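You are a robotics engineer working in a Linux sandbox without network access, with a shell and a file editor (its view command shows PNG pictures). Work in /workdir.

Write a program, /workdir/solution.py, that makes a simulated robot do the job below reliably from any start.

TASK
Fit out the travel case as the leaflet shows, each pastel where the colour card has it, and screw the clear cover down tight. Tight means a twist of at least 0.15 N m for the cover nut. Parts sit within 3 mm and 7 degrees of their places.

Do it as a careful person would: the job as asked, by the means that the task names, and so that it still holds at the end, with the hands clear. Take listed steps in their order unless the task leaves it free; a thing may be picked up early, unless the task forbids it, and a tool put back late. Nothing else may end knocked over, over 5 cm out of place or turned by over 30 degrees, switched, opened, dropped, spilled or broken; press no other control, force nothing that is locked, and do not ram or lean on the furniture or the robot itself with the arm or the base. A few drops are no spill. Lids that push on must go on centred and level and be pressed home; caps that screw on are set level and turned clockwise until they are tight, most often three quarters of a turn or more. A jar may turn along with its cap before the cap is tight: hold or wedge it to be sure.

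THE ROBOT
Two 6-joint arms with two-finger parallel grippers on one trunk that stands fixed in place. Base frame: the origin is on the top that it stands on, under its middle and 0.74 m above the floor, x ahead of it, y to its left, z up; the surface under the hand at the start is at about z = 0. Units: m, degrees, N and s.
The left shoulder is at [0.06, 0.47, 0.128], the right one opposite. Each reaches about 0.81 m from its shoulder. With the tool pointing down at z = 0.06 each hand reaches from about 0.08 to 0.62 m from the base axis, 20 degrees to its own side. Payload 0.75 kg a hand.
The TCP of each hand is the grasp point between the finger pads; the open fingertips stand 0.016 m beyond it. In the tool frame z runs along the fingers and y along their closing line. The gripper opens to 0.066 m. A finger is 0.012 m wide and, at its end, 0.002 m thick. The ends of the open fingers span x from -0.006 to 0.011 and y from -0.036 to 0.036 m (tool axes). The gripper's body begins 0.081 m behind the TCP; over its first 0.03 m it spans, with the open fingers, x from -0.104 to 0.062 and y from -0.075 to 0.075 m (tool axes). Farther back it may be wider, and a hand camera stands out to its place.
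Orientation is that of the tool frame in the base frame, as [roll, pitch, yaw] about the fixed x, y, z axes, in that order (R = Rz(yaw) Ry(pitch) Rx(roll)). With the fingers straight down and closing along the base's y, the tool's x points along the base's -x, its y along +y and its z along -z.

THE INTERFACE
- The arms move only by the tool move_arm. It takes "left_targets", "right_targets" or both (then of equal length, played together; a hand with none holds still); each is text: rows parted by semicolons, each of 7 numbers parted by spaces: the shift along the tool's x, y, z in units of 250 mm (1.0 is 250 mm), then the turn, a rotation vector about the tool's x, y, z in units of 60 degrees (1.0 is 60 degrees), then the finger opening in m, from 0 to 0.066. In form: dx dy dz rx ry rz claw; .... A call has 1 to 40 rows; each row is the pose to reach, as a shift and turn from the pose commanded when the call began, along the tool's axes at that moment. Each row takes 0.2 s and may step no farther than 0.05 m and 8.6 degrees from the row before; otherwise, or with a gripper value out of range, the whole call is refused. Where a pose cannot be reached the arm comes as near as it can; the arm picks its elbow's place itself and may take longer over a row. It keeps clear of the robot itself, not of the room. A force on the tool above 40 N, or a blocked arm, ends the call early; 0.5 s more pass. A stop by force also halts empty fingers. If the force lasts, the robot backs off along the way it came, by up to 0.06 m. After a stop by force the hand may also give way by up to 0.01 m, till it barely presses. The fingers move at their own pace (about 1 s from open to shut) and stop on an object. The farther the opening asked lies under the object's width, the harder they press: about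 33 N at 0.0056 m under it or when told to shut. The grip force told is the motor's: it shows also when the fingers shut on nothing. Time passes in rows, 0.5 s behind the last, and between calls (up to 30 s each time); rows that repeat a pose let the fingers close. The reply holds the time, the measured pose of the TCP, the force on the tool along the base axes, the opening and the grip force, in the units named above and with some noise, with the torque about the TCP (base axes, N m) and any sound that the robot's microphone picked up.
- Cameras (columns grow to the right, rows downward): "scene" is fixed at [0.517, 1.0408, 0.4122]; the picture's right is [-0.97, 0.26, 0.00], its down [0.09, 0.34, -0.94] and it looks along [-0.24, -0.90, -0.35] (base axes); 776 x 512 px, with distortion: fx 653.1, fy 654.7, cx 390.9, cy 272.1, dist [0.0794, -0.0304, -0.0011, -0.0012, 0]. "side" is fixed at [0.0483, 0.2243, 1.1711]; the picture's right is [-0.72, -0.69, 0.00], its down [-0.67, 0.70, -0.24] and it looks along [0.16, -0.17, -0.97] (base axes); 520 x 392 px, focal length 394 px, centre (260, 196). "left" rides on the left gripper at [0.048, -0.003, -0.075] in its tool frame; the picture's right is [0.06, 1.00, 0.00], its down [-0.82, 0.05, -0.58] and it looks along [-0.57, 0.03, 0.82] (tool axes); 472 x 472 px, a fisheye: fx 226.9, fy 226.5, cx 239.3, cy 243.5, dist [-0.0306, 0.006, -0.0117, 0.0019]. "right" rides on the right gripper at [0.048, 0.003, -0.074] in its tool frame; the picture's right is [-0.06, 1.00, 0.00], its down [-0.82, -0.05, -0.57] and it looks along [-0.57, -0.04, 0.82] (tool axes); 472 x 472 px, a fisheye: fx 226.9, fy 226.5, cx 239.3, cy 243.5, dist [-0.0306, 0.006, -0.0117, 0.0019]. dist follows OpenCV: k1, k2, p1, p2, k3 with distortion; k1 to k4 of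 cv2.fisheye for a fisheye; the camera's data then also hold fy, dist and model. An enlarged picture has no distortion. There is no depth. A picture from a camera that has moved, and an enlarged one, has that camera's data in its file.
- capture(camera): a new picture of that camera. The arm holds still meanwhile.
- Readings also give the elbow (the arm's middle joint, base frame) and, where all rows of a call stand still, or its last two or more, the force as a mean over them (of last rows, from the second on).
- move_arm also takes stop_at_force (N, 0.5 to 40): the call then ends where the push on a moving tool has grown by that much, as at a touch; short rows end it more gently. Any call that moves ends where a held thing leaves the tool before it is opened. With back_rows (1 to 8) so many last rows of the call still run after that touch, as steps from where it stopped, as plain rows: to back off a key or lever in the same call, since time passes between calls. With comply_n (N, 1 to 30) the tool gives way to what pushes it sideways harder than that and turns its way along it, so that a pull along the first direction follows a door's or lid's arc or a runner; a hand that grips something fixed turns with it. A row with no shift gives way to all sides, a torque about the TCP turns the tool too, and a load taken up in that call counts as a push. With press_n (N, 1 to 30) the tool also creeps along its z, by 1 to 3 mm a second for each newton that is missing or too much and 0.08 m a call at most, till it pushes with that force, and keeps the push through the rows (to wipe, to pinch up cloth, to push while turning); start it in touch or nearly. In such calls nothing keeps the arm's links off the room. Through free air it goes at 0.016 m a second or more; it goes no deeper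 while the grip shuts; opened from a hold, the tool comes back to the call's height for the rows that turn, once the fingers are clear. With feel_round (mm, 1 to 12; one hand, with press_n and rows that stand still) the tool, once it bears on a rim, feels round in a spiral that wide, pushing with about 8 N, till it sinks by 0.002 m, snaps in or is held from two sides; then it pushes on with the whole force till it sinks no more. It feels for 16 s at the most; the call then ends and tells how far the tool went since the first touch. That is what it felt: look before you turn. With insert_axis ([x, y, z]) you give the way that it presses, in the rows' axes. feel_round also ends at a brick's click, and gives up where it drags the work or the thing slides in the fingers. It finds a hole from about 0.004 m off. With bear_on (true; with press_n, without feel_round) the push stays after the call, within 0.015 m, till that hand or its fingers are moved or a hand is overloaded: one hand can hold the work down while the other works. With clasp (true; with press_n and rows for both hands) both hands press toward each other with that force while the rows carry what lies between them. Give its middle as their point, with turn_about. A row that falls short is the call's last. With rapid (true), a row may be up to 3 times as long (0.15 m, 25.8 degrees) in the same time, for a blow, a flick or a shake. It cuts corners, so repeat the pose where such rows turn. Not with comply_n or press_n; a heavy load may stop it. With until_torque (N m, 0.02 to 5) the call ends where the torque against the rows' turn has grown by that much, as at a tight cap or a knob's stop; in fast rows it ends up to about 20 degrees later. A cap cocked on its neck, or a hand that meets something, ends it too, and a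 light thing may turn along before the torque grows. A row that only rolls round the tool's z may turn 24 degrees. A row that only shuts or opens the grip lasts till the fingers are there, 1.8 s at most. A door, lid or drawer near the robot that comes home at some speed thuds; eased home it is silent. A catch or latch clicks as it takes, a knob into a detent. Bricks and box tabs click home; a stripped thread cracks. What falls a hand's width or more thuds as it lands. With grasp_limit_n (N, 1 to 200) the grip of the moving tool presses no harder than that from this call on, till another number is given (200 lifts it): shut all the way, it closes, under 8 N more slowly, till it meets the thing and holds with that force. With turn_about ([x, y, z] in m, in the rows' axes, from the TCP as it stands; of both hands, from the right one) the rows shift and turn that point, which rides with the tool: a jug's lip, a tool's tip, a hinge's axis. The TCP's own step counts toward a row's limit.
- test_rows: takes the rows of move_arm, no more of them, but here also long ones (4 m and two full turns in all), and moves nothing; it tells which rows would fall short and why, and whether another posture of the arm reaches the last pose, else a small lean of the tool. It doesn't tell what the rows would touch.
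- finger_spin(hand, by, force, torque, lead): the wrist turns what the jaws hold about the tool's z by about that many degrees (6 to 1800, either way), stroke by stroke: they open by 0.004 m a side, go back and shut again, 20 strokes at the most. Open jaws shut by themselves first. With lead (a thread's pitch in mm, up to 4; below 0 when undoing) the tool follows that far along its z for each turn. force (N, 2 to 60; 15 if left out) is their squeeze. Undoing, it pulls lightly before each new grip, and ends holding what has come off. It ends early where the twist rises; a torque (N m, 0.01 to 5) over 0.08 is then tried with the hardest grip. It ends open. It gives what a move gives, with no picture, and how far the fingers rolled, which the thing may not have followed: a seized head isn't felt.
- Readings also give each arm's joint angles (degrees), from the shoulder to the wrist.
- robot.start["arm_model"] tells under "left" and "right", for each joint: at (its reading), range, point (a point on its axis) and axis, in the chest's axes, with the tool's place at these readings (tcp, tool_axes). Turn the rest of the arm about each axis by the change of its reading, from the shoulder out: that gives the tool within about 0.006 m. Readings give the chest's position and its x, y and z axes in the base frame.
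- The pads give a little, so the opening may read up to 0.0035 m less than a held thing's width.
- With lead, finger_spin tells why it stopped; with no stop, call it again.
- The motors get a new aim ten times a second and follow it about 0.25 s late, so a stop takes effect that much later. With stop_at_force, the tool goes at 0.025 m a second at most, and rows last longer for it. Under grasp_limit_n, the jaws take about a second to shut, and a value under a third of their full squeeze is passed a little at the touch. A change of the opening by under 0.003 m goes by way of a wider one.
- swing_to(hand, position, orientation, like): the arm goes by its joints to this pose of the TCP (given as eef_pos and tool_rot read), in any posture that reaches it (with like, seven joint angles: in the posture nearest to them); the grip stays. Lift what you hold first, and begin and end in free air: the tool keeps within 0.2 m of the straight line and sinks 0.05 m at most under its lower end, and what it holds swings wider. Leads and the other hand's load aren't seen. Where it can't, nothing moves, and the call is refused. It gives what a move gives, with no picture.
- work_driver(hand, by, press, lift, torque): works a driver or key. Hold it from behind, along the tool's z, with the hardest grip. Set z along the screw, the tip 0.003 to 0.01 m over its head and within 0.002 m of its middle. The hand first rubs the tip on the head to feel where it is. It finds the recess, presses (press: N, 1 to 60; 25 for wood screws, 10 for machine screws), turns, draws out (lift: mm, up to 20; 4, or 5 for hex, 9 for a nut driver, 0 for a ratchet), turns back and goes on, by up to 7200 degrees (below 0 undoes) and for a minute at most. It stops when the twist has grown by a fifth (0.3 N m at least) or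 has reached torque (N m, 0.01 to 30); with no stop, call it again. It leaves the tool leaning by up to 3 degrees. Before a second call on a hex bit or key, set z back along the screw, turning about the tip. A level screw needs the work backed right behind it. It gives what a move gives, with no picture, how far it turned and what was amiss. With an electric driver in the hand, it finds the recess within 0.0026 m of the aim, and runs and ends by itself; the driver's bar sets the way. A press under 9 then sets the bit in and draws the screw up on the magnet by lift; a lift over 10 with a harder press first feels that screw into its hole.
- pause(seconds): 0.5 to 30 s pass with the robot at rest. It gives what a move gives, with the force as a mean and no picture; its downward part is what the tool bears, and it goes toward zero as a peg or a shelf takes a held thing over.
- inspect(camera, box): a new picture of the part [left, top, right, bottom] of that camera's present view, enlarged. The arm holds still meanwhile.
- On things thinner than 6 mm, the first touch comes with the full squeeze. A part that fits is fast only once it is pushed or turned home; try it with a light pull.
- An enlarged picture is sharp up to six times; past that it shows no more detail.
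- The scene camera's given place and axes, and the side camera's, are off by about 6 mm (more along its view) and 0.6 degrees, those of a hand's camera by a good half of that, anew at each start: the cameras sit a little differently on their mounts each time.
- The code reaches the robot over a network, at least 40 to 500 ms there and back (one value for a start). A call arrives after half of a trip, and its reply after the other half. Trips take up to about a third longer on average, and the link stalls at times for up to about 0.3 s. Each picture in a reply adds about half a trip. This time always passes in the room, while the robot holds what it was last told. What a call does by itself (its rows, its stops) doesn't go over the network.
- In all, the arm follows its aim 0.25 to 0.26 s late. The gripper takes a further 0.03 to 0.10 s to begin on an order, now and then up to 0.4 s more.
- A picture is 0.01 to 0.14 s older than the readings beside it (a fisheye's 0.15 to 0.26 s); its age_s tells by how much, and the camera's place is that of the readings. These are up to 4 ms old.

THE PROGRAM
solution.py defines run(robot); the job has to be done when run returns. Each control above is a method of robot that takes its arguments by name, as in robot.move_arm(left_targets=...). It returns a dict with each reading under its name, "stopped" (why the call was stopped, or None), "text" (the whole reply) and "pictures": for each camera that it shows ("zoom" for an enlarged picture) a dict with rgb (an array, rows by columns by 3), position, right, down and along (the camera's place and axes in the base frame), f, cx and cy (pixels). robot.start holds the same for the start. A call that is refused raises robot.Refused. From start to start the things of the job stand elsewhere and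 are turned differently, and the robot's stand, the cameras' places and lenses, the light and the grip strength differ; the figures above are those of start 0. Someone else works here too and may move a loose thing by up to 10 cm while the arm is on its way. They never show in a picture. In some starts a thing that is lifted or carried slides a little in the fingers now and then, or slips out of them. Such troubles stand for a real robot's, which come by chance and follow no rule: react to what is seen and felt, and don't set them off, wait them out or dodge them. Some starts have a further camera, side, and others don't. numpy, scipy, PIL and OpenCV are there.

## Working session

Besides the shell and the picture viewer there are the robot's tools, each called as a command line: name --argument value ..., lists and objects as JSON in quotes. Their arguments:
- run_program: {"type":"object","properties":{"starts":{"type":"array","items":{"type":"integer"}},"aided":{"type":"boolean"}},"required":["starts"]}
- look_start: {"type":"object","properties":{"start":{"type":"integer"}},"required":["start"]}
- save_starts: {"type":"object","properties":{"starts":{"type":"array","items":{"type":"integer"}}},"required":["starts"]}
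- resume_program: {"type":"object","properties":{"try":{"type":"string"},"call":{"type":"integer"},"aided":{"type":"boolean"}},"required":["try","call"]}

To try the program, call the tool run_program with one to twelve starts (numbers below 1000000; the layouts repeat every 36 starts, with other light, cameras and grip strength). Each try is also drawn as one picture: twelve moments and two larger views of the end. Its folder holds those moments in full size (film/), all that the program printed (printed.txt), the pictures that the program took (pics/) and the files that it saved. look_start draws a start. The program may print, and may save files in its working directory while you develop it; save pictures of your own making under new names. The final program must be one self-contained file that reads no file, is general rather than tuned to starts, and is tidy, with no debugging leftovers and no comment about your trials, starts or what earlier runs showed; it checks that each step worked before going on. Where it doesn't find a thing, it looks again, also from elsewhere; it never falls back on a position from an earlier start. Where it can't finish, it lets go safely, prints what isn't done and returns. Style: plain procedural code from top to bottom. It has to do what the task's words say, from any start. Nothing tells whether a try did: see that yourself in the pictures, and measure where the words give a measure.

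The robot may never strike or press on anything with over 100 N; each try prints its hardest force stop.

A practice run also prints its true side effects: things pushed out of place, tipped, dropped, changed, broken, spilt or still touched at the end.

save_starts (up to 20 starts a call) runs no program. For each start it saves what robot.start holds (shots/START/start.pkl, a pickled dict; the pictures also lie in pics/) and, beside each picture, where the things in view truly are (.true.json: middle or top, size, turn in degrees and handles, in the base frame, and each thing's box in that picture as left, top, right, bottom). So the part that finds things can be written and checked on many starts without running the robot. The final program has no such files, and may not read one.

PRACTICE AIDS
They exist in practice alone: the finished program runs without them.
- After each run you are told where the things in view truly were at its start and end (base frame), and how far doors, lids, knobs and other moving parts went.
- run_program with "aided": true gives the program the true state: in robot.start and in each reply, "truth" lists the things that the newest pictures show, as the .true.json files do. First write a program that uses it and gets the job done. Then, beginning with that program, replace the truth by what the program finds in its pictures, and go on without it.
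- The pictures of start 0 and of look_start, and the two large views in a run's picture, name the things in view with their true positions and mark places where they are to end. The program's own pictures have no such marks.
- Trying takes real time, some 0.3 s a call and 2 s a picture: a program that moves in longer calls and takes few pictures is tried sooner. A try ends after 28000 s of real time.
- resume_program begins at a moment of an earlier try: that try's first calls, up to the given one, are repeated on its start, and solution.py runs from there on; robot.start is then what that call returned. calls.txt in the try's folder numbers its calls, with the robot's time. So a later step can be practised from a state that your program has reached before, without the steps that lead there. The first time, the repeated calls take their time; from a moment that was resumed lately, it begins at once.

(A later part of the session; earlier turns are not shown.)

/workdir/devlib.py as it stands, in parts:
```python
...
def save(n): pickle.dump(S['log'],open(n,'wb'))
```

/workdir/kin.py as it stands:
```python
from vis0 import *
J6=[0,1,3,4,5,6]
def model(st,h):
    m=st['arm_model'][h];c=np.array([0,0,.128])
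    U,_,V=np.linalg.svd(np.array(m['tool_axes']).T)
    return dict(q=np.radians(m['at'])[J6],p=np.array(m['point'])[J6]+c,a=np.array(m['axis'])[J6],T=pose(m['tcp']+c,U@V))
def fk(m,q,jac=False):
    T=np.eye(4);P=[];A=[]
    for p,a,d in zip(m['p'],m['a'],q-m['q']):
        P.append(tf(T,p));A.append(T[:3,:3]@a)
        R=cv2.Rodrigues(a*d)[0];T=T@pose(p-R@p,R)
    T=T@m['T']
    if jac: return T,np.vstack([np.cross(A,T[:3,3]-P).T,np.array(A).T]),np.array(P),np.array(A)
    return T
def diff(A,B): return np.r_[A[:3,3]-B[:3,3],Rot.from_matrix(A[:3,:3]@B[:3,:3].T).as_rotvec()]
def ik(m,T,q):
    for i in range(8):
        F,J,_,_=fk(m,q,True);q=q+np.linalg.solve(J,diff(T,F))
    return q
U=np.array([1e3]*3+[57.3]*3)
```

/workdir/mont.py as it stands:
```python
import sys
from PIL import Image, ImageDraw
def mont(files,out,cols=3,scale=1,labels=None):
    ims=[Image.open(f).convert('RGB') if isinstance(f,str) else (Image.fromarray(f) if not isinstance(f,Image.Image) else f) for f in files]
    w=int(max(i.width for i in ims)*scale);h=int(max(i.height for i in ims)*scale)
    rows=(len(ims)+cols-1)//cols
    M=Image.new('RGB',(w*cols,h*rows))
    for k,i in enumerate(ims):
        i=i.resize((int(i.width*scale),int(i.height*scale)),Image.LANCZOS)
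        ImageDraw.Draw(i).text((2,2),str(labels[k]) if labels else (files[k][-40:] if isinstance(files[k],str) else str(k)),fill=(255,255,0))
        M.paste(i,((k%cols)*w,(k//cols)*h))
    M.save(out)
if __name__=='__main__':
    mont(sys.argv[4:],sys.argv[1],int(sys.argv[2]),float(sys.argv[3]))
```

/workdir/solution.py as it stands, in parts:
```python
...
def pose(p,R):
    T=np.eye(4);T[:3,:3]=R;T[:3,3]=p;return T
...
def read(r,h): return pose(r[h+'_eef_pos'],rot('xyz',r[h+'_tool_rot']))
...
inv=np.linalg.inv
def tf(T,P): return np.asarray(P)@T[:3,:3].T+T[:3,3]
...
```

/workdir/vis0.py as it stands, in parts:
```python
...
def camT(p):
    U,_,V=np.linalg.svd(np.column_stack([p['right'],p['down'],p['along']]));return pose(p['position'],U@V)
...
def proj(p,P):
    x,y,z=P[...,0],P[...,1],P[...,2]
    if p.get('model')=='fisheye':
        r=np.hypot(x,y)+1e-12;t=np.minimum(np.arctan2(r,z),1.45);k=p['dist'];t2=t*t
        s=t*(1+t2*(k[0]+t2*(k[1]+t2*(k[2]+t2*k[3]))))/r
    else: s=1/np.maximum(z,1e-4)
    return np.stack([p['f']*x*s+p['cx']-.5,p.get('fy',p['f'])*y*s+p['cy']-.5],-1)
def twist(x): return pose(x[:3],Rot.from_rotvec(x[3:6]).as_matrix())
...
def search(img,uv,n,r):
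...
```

View /workdir/v/a.png

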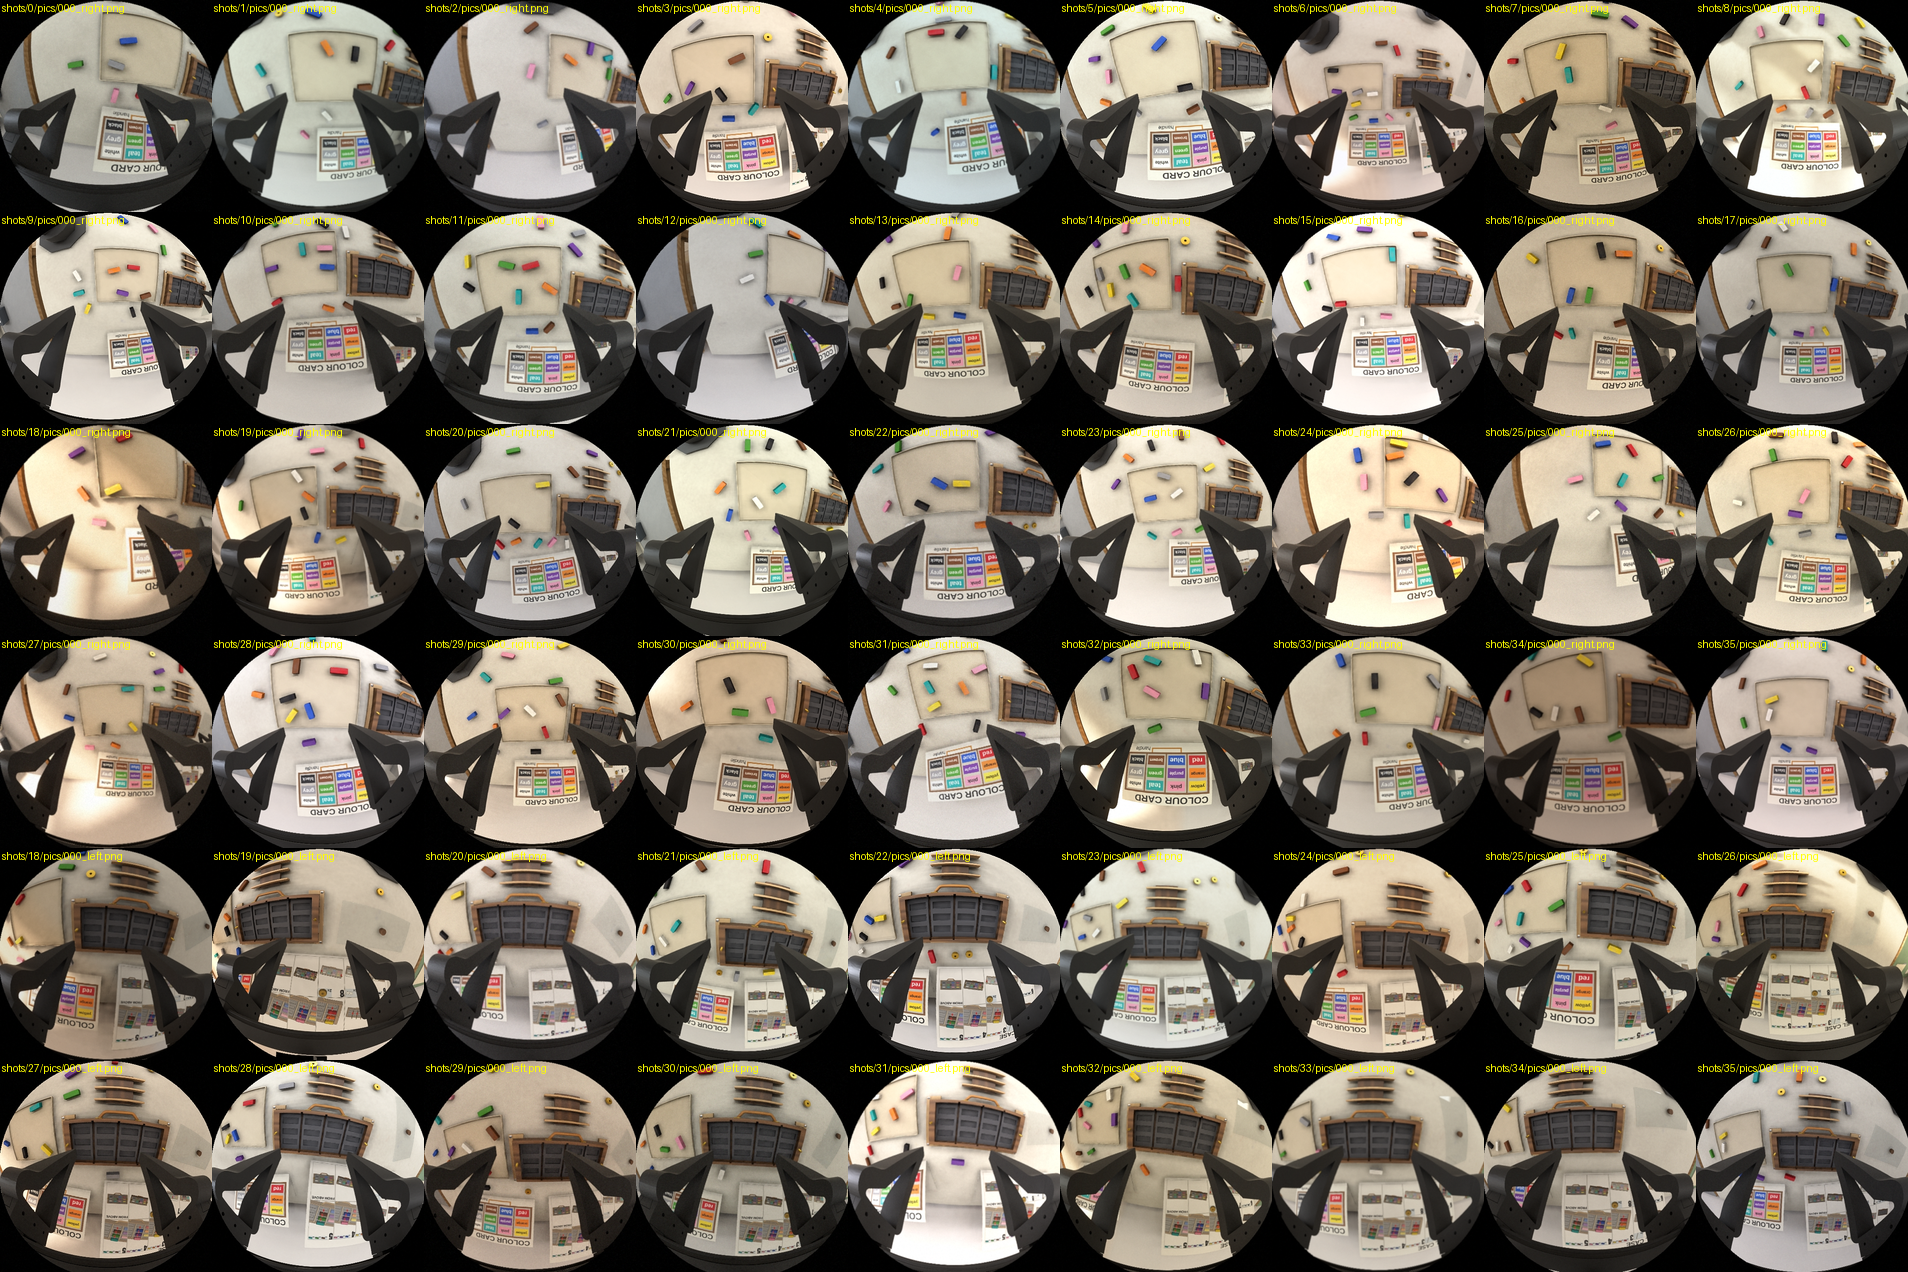

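run_program --starts '[8,15,18,31,34,9]' --aided true

```text
start 8: the program ran to its end; ended at 103 s after 74 calls; force stops 0; side effects: none; picture: runs/011_start8/film.png
truly, at the start (base frame, m): case divider middle [0.196, 0.1, 0.015], turned 0.0 degrees; case divider middle [0.23, 0.1, 0.015], turned 0.0 degrees; case divider middle [0.264, 0.1, 0.015], turned 0.0 degrees; yellow half stick middle [0.132, 0.04, 0.008], turned 37.0 degrees; orange half stick middle [0.49, -0.242, 0.008], turned -64.0 degrees; red half stick middle [0.418, -0.147, 0.012], turned -158.0 degrees; pink half stick middle [0.188, -0.292, 0.008], turned -164.0 degrees; purple half stick middle [0.157, -0.098, 0.008], turned 176.0 degrees; blue half stick middle [0.5, -0.344, 0.008], turned -67.0 degrees; teal half stick middle [0.377, -0.413, 0.008], turned -57.0 degrees; green half stick middle [0.225, -0.024, 0.008], turned 45.0 degrees; brown half stick middle [0.515, -0.051, 0.008], turned 131.0 degrees; white half stick middle [0.322, -0.122, 0.012], turned -39.0 degrees; grey half stick middle [0.509, -0.132, 0.008], turned 152.0 degrees; black half stick middle [0.153, -0.212, 0.008], turned -23.0 degrees; clear case cover middle [0.373, 0.46, 0.011], turned 114.0 degrees
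truly, at the end (base frame, m): case divider middle [0.196, 0.1, 0.015], turned 0.0 degrees; case divider middle [0.23, 0.1, 0.015], turned 0.0 degrees; case divider middle [0.264, 0.1, 0.015], turned 0.0 degrees; yellow half stick middle [0.132, 0.04, 0.008], turned 37.0 degrees; orange half stick middle [0.49, -0.242, 0.008], turned -64.0 degrees; red half stick middle [0.418, -0.147, 0.012], turned -158.0 degrees; pink half stick middle [0.188, -0.292, 0.008], turned -164.0 degrees; purple half stick middle [0.157, -0.098, 0.008], turned 176.0 degrees; blue half stick middle [0.5, -0.344, 0.008], turned -67.0 degrees; teal half stick middle [0.377, -0.413, 0.008], turned -57.0 degrees; green half stick middle [0.225, -0.024, 0.008], turned 45.0 degrees; brown half stick middle [0.515, -0.051, 0.008], turned 131.0 degrees; white half stick middle [0.322, -0.122, 0.012], turned -39.0 degrees; grey half stick middle [0.509, -0.132, 0.008], turned 152.0 degrees; black half stick middle [0.153, -0.212, 0.008], turned -23.0 degrees; clear case cover middle [0.373, 0.46, 0.011], turned 114.0 degrees

start 15: the program ran to its end; ended at 122 s after 74 calls; force stops 0; side effects: none; picture: runs/011_start15/film.png
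truly, at the start (base frame, m): case divider middle [0.196, 0.1, 0.015], turned 0.0 degrees; case divider middle [0.23, 0.1, 0.015], turned 0.0 degrees; case divider middle [0.264, 0.1, 0.015], turned 0.0 degrees; yellow half stick middle [0.109, -0.05, 0.008], turned 115.0 degrees; orange half stick middle [0.512, 0.084, 0.008], turned 96.0 degrees; red half stick middle [0.426, -0.3, 0.012], turned -93.0 degrees; pink half stick middle [0.501, -0.133, 0.008], turned -99.0 degrees; purple half stick middle [0.174, -0.177, 0.008], turned -106.0 degrees; blue half stick middle [0.174, -0.279, 0.008], turned 56.0 degrees; teal half stick middle [0.269, -0.103, 0.012], turned 179.0 degrees; green half stick middle [0.321, -0.43, 0.008], turned 6.0 degrees; brown half stick middle [0.19, -0.009, 0.008], turned 100.0 degrees; white half stick middle [0.517, -0.231, 0.008], turned 169.0 degrees; grey half stick middle [0.22, -0.381, 0.008], turned -1.0 degrees; black half stick middle [0.442, -0.373, 0.008], turned 70.0 degrees; clear case cover middle [0.37, 0.478, 0.011], turned 169.0 degrees
truly, at the end (base frame, m): case divider middle [0.196, 0.1, 0.015], turned 0.0 degrees; case divider middle [0.23, 0.1, 0.015], turned 0.0 degrees; case divider middle [0.264, 0.1, 0.015], turned 0.0 degrees; yellow half stick middle [0.109, -0.05, 0.008], turned 115.0 degrees; orange half stick middle [0.512, 0.084, 0.008], turned 96.0 degrees; red half stick middle [0.426, -0.3, 0.012], turned -93.0 degrees; pink half stick middle [0.501, -0.133, 0.008], turned -99.0 degrees; purple half stick middle [0.174, -0.177, 0.008], turned -106.0 degrees; blue half stick middle [0.174, -0.279, 0.008], turned 56.0 degrees; teal half stick middle [0.269, -0.103, 0.012], turned 179.0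 degrees; green half stick middle [0.321, -0.43, 0.008], turned 6.0 degrees; brown half stick middle [0.19, -0.009, 0.008], turned 100.0 degrees; white half stick middle [0.517, -0.231, 0.008], turned 169.0 degrees; grey half stick middle [0.22, -0.381, 0.008], turned -1.0 degrees; black half stick middle [0.442, -0.373, 0.008], turned 70.0 degrees; clear case cover middle [0.37, 0.478, 0.011], turned 169.0 degrees

start 18: the program ran to its end; ended at 112 s after 74 calls; force stops 0; side effects: none; picture: runs/011_start18/film.png
truly, at the start (base frame, m): case divider middle [0.196, 0.1, 0.015], turned 0.0 degrees; case divider middle [0.23, 0.1, 0.015], turned 0.0 degrees; case divider middle [0.264, 0.1, 0.015], turned 0.0 degrees; yellow half stick middle [0.422, -0.301, 0.012], turned -69.0 degrees; orange half stick middle [0.426, -0.384, 0.008], turned -153.0 degrees; red half stick middle [0.266, -0.26, 0.012], turned 119.0 degrees; pink half stick middle [0.523, -0.35, 0.008], turned 77.0 degrees; purple half stick middle [0.3, -0.388, 0.008], turned -69.0 degrees; blue half stick middle [0.151, -0.054, 0.008], turned 74.0 degrees; teal half stick middle [0.12, -0.347, 0.008], turned -78.0 degrees; green half stick middle [0.201, -0.08, 0.008], turned 76.0 degrees; brown half stick middle [0.2, -0.302, 0.008], turned -126.0 degrees; white half stick middle [0.099, -0.211, 0.008], turned -116.0 degrees; grey half stick middle [0.518, -0.094, 0.008], turned -76.0 degrees; black half stick middle [0.493, -0.208, 0.008], turned -126.0 degrees; clear case cover middle [0.298, 0.45, 0.011], turned -57.0 degrees
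truly, at the end (base frame, m): case divider middle [0.196, 0.1, 0.015], turned 0.0 degrees; case divider middle [0.23, 0.1, 0.015], turned 0.0 degrees; case divider middle [0.264, 0.1, 0.015], turned 0.0 degrees; yellow half stick middle [0.422, -0.301, 0.012], turned -69.0 degrees; orange half stick middle [0.426, -0.384, 0.008], turned -153.0 degrees; red half stick middle [0.266, -0.26, 0.012], turned 119.0 degrees; pink half stick middle [0.523, -0.35, 0.008], turned 77.0 degrees; purple half stick middle [0.3, -0.388, 0.008], turned -69.0 degrees; blue half stick middle [0.151, -0.054, 0.008], turned 74.0 degrees; teal half stick middle [0.12, -0.347, 0.008], turned -78.0 degrees; green half stick middle [0.201, -0.08, 0.008], turned 76.0 degrees; brown half stick middle [0.2, -0.302, 0.008], turned -126.0 degrees; white half stick middle [0.099, -0.211, 0.008], turned -116.0 degrees; grey half stick middle [0.518, -0.094, 0.008], turned -76.0 degrees; black half stick middle [0.493, -0.208, 0.008], turned -126.0 degrees; clear case cover middle [0.298, 0.45, 0.011], turned -57.0 degrees

start 31: the program ran to its end; ended at 117 s after 74 calls; force stops 0; side effects: none; picture: runs/011_start31/film.png
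truly, at the start (base frame, m): case divider middle [0.146, 0.15, 0.015], turned 0.0 degrees; case divider middle [0.18, 0.15, 0.015], turned 0.0 degrees; case divider middle [0.214, 0.15, 0.015], turned 0.0 degrees; yellow half stick middle [0.349, -0.224, 0.012], turned 113.0 degrees; orange half stick middle [0.299, -0.126, 0.012], turned -156.0 degrees; red half stick middle [0.432, -0.288, 0.008], turned 7.0 degrees; pink half stick middle [0.238, -0.076, 0.012], turned -61.0 degrees; purple half stick middle [0.471, 0.097, 0.008], turned 88.0 degrees; blue half stick middle [0.103, -0.299, 0.008], turned 17.0 degrees; teal half stick middle [0.283, -0.23, 0.012], turned -159.0 degrees; green half stick middle [0.255, -0.375, 0.008], turned 32.0 degrees; brown half stick middle [0.492, -0.334, 0.008], turned 0.0 degrees; white half stick middle [0.211, -0.216, 0.012], turned 78.0 degrees; grey half stick middle [0.082, 0.177, 0.008], turned -142.0 degrees; black half stick middle [0.433, -0.089, 0.008], turned -15.0 degrees; clear case cover middle [0.267, 0.488, 0.011], turned 104.0 degrees
truly, at the end (base frame, m): case divider middle [0.146, 0.15, 0.015], turned 0.0 degrees; case divider middle [0.18, 0.15, 0.015], turned 0.0 degrees; case divider middle [0.214, 0.15, 0.015], turned 0.0 degrees; yellow half stick middle [0.349, -0.224, 0.012], turned 113.0 degrees; orange half stick middle [0.299, -0.126, 0.012], turned -156.0 degrees; red half stick middle [0.432, -0.288, 0.008], turned 7.0 degrees; pink half stick middle [0.238, -0.076, 0.012], turned -61.0 degrees; purple half stick middle [0.471, 0.097, 0.008], turned 88.0 degrees; blue half stick middle [0.103, -0.299, 0.008], turned 17.0 degrees; teal half stick middle [0.283, -0.23, 0.012], turned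 -159.0 degrees; green half stick middle [0.255, -0.375, 0.008], turned 32.0 degrees; brown half stick middle [0.492, -0.334, 0.008], turned 0.0 degrees; white half stick middle [0.211, -0.216, 0.012], turned 78.0 degrees; grey half stick middle [0.082, 0.177, 0.008], turned -142.0 degrees; black half stick middle [0.433, -0.089, 0.008], turned -15.0 degrees; clear case cover middle [0.267, 0.488, 0.011], turned 104.0 degrees

start 34: the program ran to its end; ended at 109 s after 74 calls; force stops 0; side effects: none; picture: runs/011_start34/film.png
truly, at the start (base frame, m): case divider middle [0.146, 0.1, 0.015], turned 0.0 degrees; case divider middle [0.18, 0.1, 0.015], turned 0.0 degrees; case divider middle [0.214, 0.1, 0.015], turned 0.0 degrees; yellow half stick middle [0.212, -0.137, 0.012], turned 44.0 degrees; orange half stick middle [0.461, 0.017, 0.008], turned 56.0 degrees; red half stick middle [0.238, -0.424, 0.008], turned -38.0 degrees; pink half stick middle [0.006, -0.268, 0.008], turned 8.0 degrees; purple half stick middle [-0.009, -0.132, 0.008], turned -172.0 degrees; blue half stick middle [0.12, -0.028, 0.008], turned -90.0 degrees; teal half stick middle [0.134, -0.286, 0.008], turned 144.0 degrees; green half stick middle [0.444, -0.07, 0.008], turned 114.0 degrees; brown half stick middle [0.363, -0.169, 0.012], turned -171.0 degrees; white half stick middle [0.349, -0.239, 0.012], turned -25.0 degrees; grey half stick middle [0.1, -0.128, 0.008], turned -105.0 degrees; black half stick middle [0.334, -0.305, 0.012], turned 47.0 degrees; clear case cover middle [0.229, 0.443, 0.011], turned 98.0 degrees
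truly, at the end (base frame, m): case divider middle [0.146, 0.1, 0.015], turned 0.0 degrees; case divider middle [0.18, 0.1, 0.015], turned 0.0 degrees; case divider middle [0.214, 0.1, 0.015], turned 0.0 degrees; yellow half stick middle [0.212, -0.137, 0.012], turned 44.0 degrees; orange half stick middle [0.461, 0.017, 0.008], turned 56.0 degrees; red half stick middle [0.238, -0.424, 0.008], turned -38.0 degrees; pink half stick middle [0.006, -0.268, 0.008], turned 8.0 degrees; purple half stick middle [-0.009, -0.132, 0.008], turned -172.0 degrees; blue half stick middle [0.12, -0.028, 0.008], turned -90.0 degrees; teal half stick middle [0.134, -0.286, 0.008], turned 144.0 degrees; green half stick middle [0.444, -0.07, 0.008], turned 114.0 degrees; brown half stick middle [0.363, -0.169, 0.012], turned -171.0 degrees; white half stick middle [0.349, -0.239, 0.012], turned -25.0 degrees; grey half stick middle [0.1, -0.128, 0.008], turned -105.0 degrees; black half stick middle [0.334, -0.305, 0.012], turned 47.0 degrees; clear case cover middle [0.229, 0.443, 0.011], turned 98.0 degrees

start 9: the program ran to its end; ended at 133 s after 74 calls; force stops 0; side effects: none; picture: runs/011_start9/film.png
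truly, at the start (base frame, m): case divider middle [0.146, 0.1, 0.015], turned 0.0 degrees; case divider middle [0.18, 0.1, 0.015], turned 0.0 degrees; case divider middle [0.214, 0.1, 0.015], turned 0.0 degrees; yellow half stick middle [0.423, -0.38, 0.008], turned 153.0 degrees; orange half stick middle [0.271, -0.27, 0.012], turned 103.0 degrees; red half stick middle [0.258, -0.198, 0.012], turned -93.0 degrees; pink half stick middle [0.069, -0.11, 0.008], turned -139.0 degrees; purple half stick middle [0.36, -0.238, 0.012], turned -104.0 degrees; blue half stick middle [0.047, -0.23, 0.008], turned 40.0 degrees; teal half stick middle [0.353, -0.408, 0.008], turned -80.0 degrees; green half stick middle [0.164, -0.068, 0.008], turned -170.0 degrees; brown half stick middle [0.37, -0.142, 0.012], turned -71.0 degrees; white half stick middle [0.282, -0.406, 0.008], turned 25.0 degrees; grey half stick middle [0.464, -0.099, 0.008], turned 12.0 degrees; black half stick middle [0.447, -0.19, 0.008], turned 20.0 degrees; clear case cover middle [0.32, 0.363, 0.011], turned -172.0 degrees
truly, at the end (base frame, m): case divider middle [0.146, 0.1, 0.015], turned 0.0 degrees; case divider middle [0.18, 0.1, 0.015], turned 0.0 degrees; case divider middle [0.214, 0.1, 0.015], turned 0.0 degrees; yellow half stick middle [0.423, -0.38, 0.008], turned 153.0 degrees; orange half stick middle [0.271, -0.27, 0.012], turned 103.0 degrees; red half stick middle [0.258, -0.198, 0.012], turned -93.0 degrees; pink half stick middle [0.069, -0.11, 0.008], turned -139.0 degrees; purple half stick middle [0.36, -0.238, 0.012], turned -104.0 degrees; blue half stick middle [0.047, -0.23, 0.008], turned 40.0 degrees; teal half stick middle [0.353, -0.408, 0.008], turned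 -80.0 degrees; green half stick middle [0.164, -0.068, 0.008], turned -170.0 degrees; brown half stick middle [0.37, -0.142, 0.012], turned -71.0 degrees; white half stick middle [0.282, -0.406, 0.008], turned 25.0 degrees; grey half stick middle [0.464, -0.099, 0.008], turned 12.0 degrees; black half stick middle [0.447, -0.19, 0.008], turned 20.0 degrees; clear case cover middle [0.32, 0.363, 0.011], turned -172.0 degrees
```

```bash
cd /workdir; python3 mont.py v/a.png 2 1 runs/011_start15/pics/*zoom.png; python3 - <<'E'
from PIL import Image,ImageDraw
im=Image.open('shots/2/pics/000_left.png').crop((0,172,472,472)).point(lambda v:int(255*(v/255)**.6)).resize((472*3,900),Image.BICUBIC);im.save('v/b.png')
E
```

```text
(no output)
```

View /workdir/v/a.png

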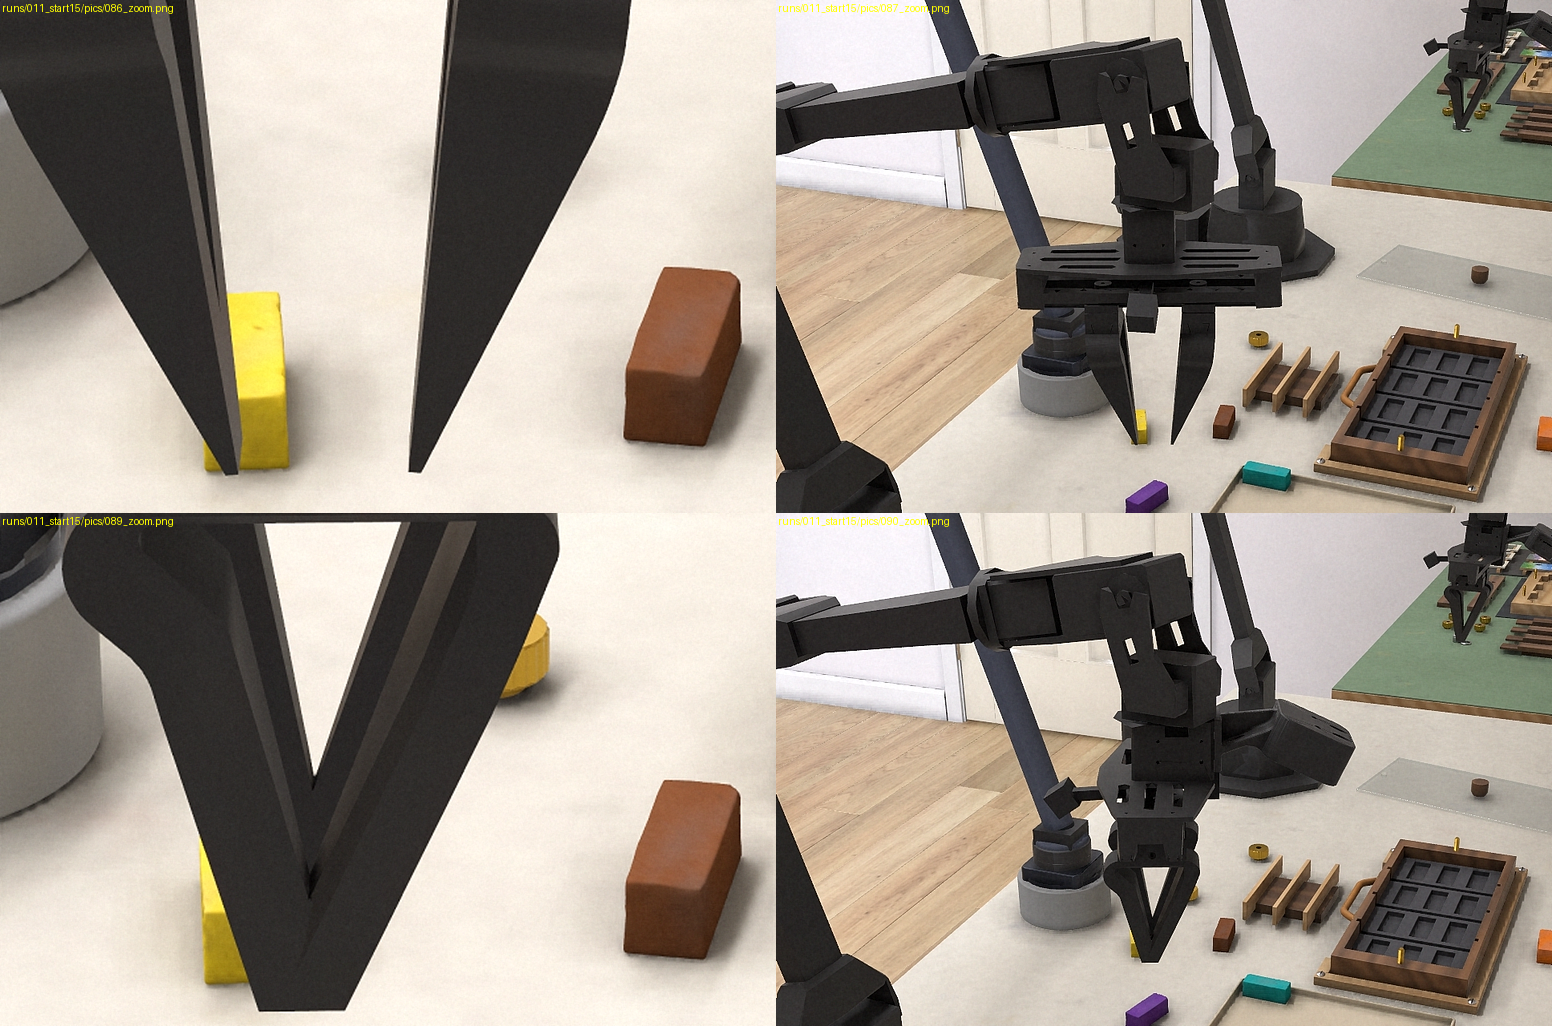

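View /workdir/v/b.png

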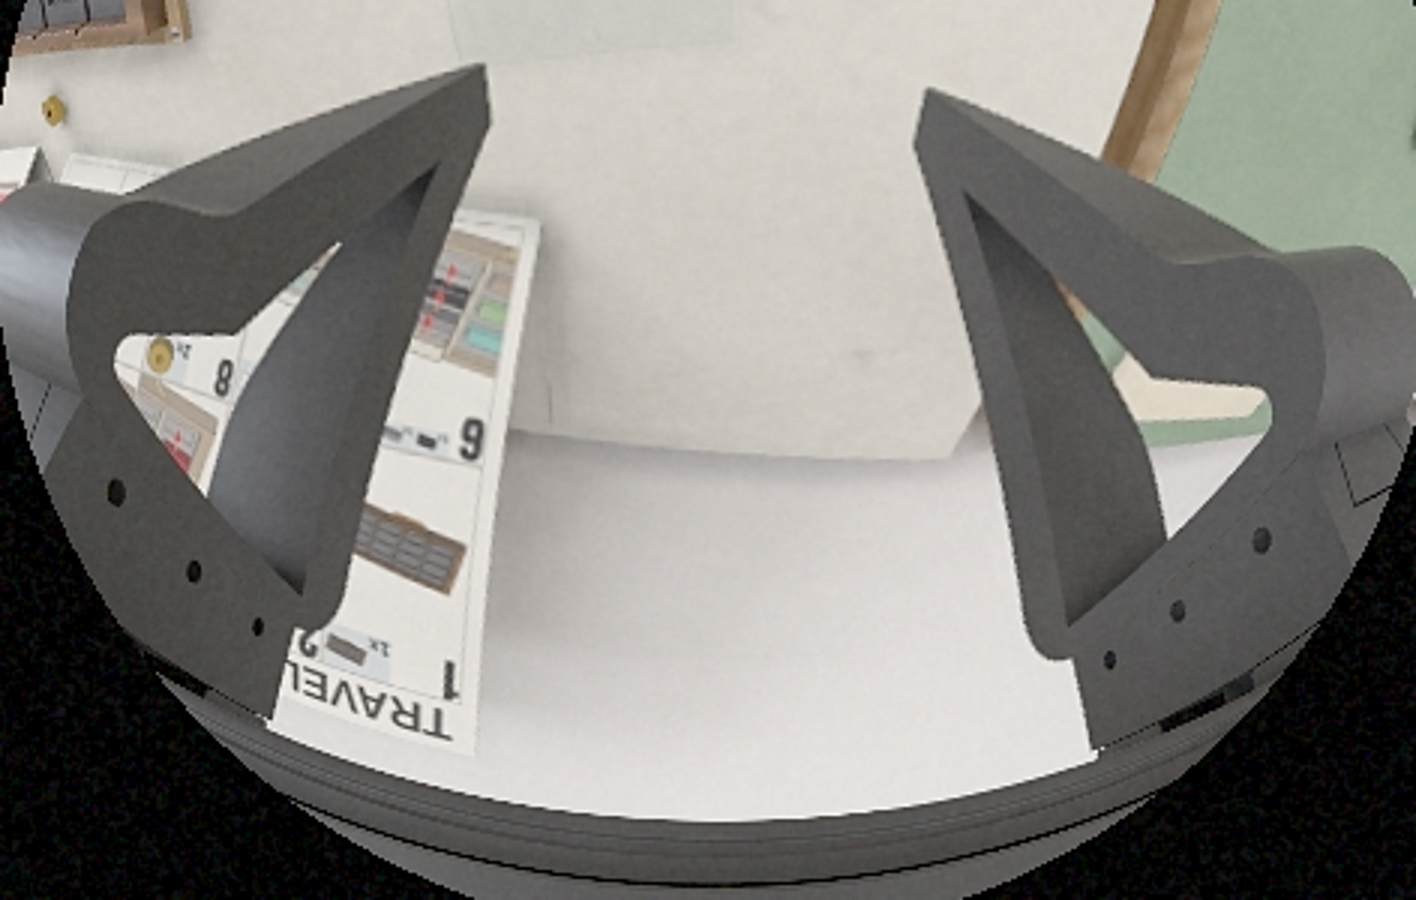

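```bash
cd /workdir
cat > fing.py <<'E'
from kin import *
from scipy.optimize import least_squares
from scipy.sparse import lil_matrix
from mont import mont
np.set_printoptions(precision=2,suppress=True,linewidth=200)
sets=[];Xs={'left':[],'right':[]}
for s in range(36):
    st=pickle.load(open(f'shots/{s}/start.pkl','rb'))
    for h in Xs:
        Xs[h].append(inv(read(st,h))@camT(st['pictures'][h]));v=[(st['pictures'][h],st[h+'_grip_width'])]
        if s in(8,15,18,31,34,9):
            L=[l for l in pickle.load(open(f'runs/011_start{s}/log.pkl','rb')) if l[0]=='pic' and l[1]==h][12:15];v=[(l[2],l[3][h+'_grip_width']) for l in L]
        if s in(1,2):
            L=[l for l in pickle.load(open(f'runs/006_start{s}/log.pkl','rb')) if l[0]=='pic' and l[1]==h][24:28];v=[(l[2],l[3][h+'_grip_width']) for l in L]
        sets.append((s,h,v))
X0={h:pose(np.mean([X[:3,3] for X in v],0),Rot.from_matrix([X[:3,:3] for X in v]).mean().as_matrix()) for h,v in Xs.items()}
for h in Xs: print(h,X0[h][:3,3]*1e3,Rot.from_matrix(X0[h][:3,:3]).as_euler('xyz',degrees=True),np.std([diff(X,X0[h])*U for X in Xs[h]],0))
g0=np.array([5,1.3,17,16, 0,16, -5,0,-24,2.])
def fp(g,w):
    segs=[([g[0],g[1],16],[g[2],g[3],-14],24),([4,g[4],g[5]],[-4,g[4],g[5]],6),([g[6],g[7],16],[g[8],g[9],-26],24)]
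    P=[];D=[];ok=[]
    for s in(1,-1):
        for k,(a,b,n) in enumerate(segs):
            a,b=[(np.array(p)/1e3+[0,w/2,0])*[1,s,1] for p in(a,b)]
            P+=list(a+(b-a)*np.linspace(.08,.95,n)[:,None]);D+=[(b-a)/np.linalg.norm(b-a)]*n;ok+=[k==0 or w>.025]*n
    return np.array(P)[ok],np.array(D)[ok]
x=np.r_[g0,np.zeros(6*len(sets))];sc=np.array([1e-3]*3+[np.pi/180]*3)
for r in (14,10,6,3,2):
    M=[]
    for i,(s,h,v) in enumerate(sets):
        Ti=inv(X0[h]@twist(x[10+6*i:16+6*i]*sc))
        for p,w in v:
            P,D=fp(x[:10],w);uv=proj(p,tf(Ti,P));t=proj(p,tf(Ti,P+D*1e-4))-uv;t/=np.linalg.norm(t,axis=1)[:,None];n=np.stack([-t[:,1],t[:,0]],1)
            d,g=search(cv2.GaussianBlur(p['rgb'].astype(np.float32),(0,0),.6),uv,n,r);M.append((i,h,p,w,uv+n*d[:,None],n,g>20))
    def f(x):
        return np.concatenate([((proj(p,tf(inv(X0[h]@twist(x[10+6*i:16+6*i]*sc)),fp(x[:10],w)[0]))-m)*n).sum(1)*k for i,h,p,w,m,n,k in M]+[(x[10:].reshape(-1,6)*([.15]*3+[.3]*3)).ravel()*.5,(x[:10]-g0)*.01])
    N=len(f(x));Sp=lil_matrix((N,len(x)));o=0
    for mm in M: Sp[o:o+len(mm[4]),:10]=1;Sp[o:o+len(mm[4]),10+6*mm[0]:16+6*mm[0]]=1;o+=len(mm[4])
    for j in range(10,len(x)):Sp[o,j]=1;o+=1
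    Sp[o:,:10]=1
    from scipy.optimize._numdiff import approx_derivative
    for it in range(5):
        e=f(x);J=approx_derivative(f,x,sparsity=Sp,method='2-point',abs_step=1e-4).toarray();w=1/(1+(e/(r*.15))**2);w[N-len(x):]=1
        x=x-np.linalg.solve(J.T@(J*w[:,None]),J.T@(w*e))
    print(r,np.median(abs(e)),x[:10],x[10:].reshape(-1,6).mean(0),x[10:].reshape(-1,6).std(0))
for i,(s,h,v) in enumerate(sets):
    if s in(1,2):print(s,h,x[10+6*i:16+6*i])
E
time python3 fing.py
```

```text
left [ 47.96  -3.   -74.88] [-35.09   0.01  86.58] [0.74 0.59 0.43 0.06 0.05 0.07]
right [ 48.01   3.05 -74.6 ] [-35.1    0.    93.44] [0.81 0.79 0.16 0.07 0.04 0.06]
14 0.30109516886092047 [  9.78  -2.08  14.42  16.83  -0.16  25.52  -8.18   0.27 -28.01   5.11] [-0.2   0.27  9.36  2.26  0.03  0.09] [8.41 2.3  4.58 1.5  4.6  0.91]
10 0.15577877394186013 [  9.72   2.85  15.68  13.03  -0.    19.15  -1.76   0.29 -17.07   4.37] [ 0.37 -0.33 -0.22  0.76 -0.28  0.11] [4.83 3.82 6.54 1.32 2.15 1.38]
6 0.11373794772834511 [ 13.96   2.02  18.47  14.52   0.11  22.11   0.15   0.57 -17.25   4.77] [ 0.32 -1.    1.02  2.98 -0.26  0.06] [4.   3.83 6.48 1.23 1.74 1.14]
3 0.08053761612296761 [  8.1   -0.07  14.04  13.02   0.27  16.68  -2.75   0.05 -17.82   4.21] [ 0.33  1.07 -1.25  0.09 -0.26  0.09] [3.84 3.13 6.52 1.13 1.56 1.13]
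2 0.07619905849457109 [  9.42   0.93  15.09  14.09   0.02  18.91  -2.56   0.24 -18.25   4.48] [ 0.32 -0.2   0.25  0.57 -0.25  0.1 ] [3.67 3.16 6.36 1.18 1.46 1.09]
1 left [ 0.43 -2.86  2.73  0.89  0.69  0.41]
1 right [-0.8  -1.39  5.63  0.71 -0.05  0.59]
2 left [ 1.67 -0.02  2.94  0.27  0.35 -0.09]
2 right [-0.08  0.08  2.56  0.86 -0.04 -0.26]
real	0m25.493s
user	0m27.882s
sys	0m0.814s
```

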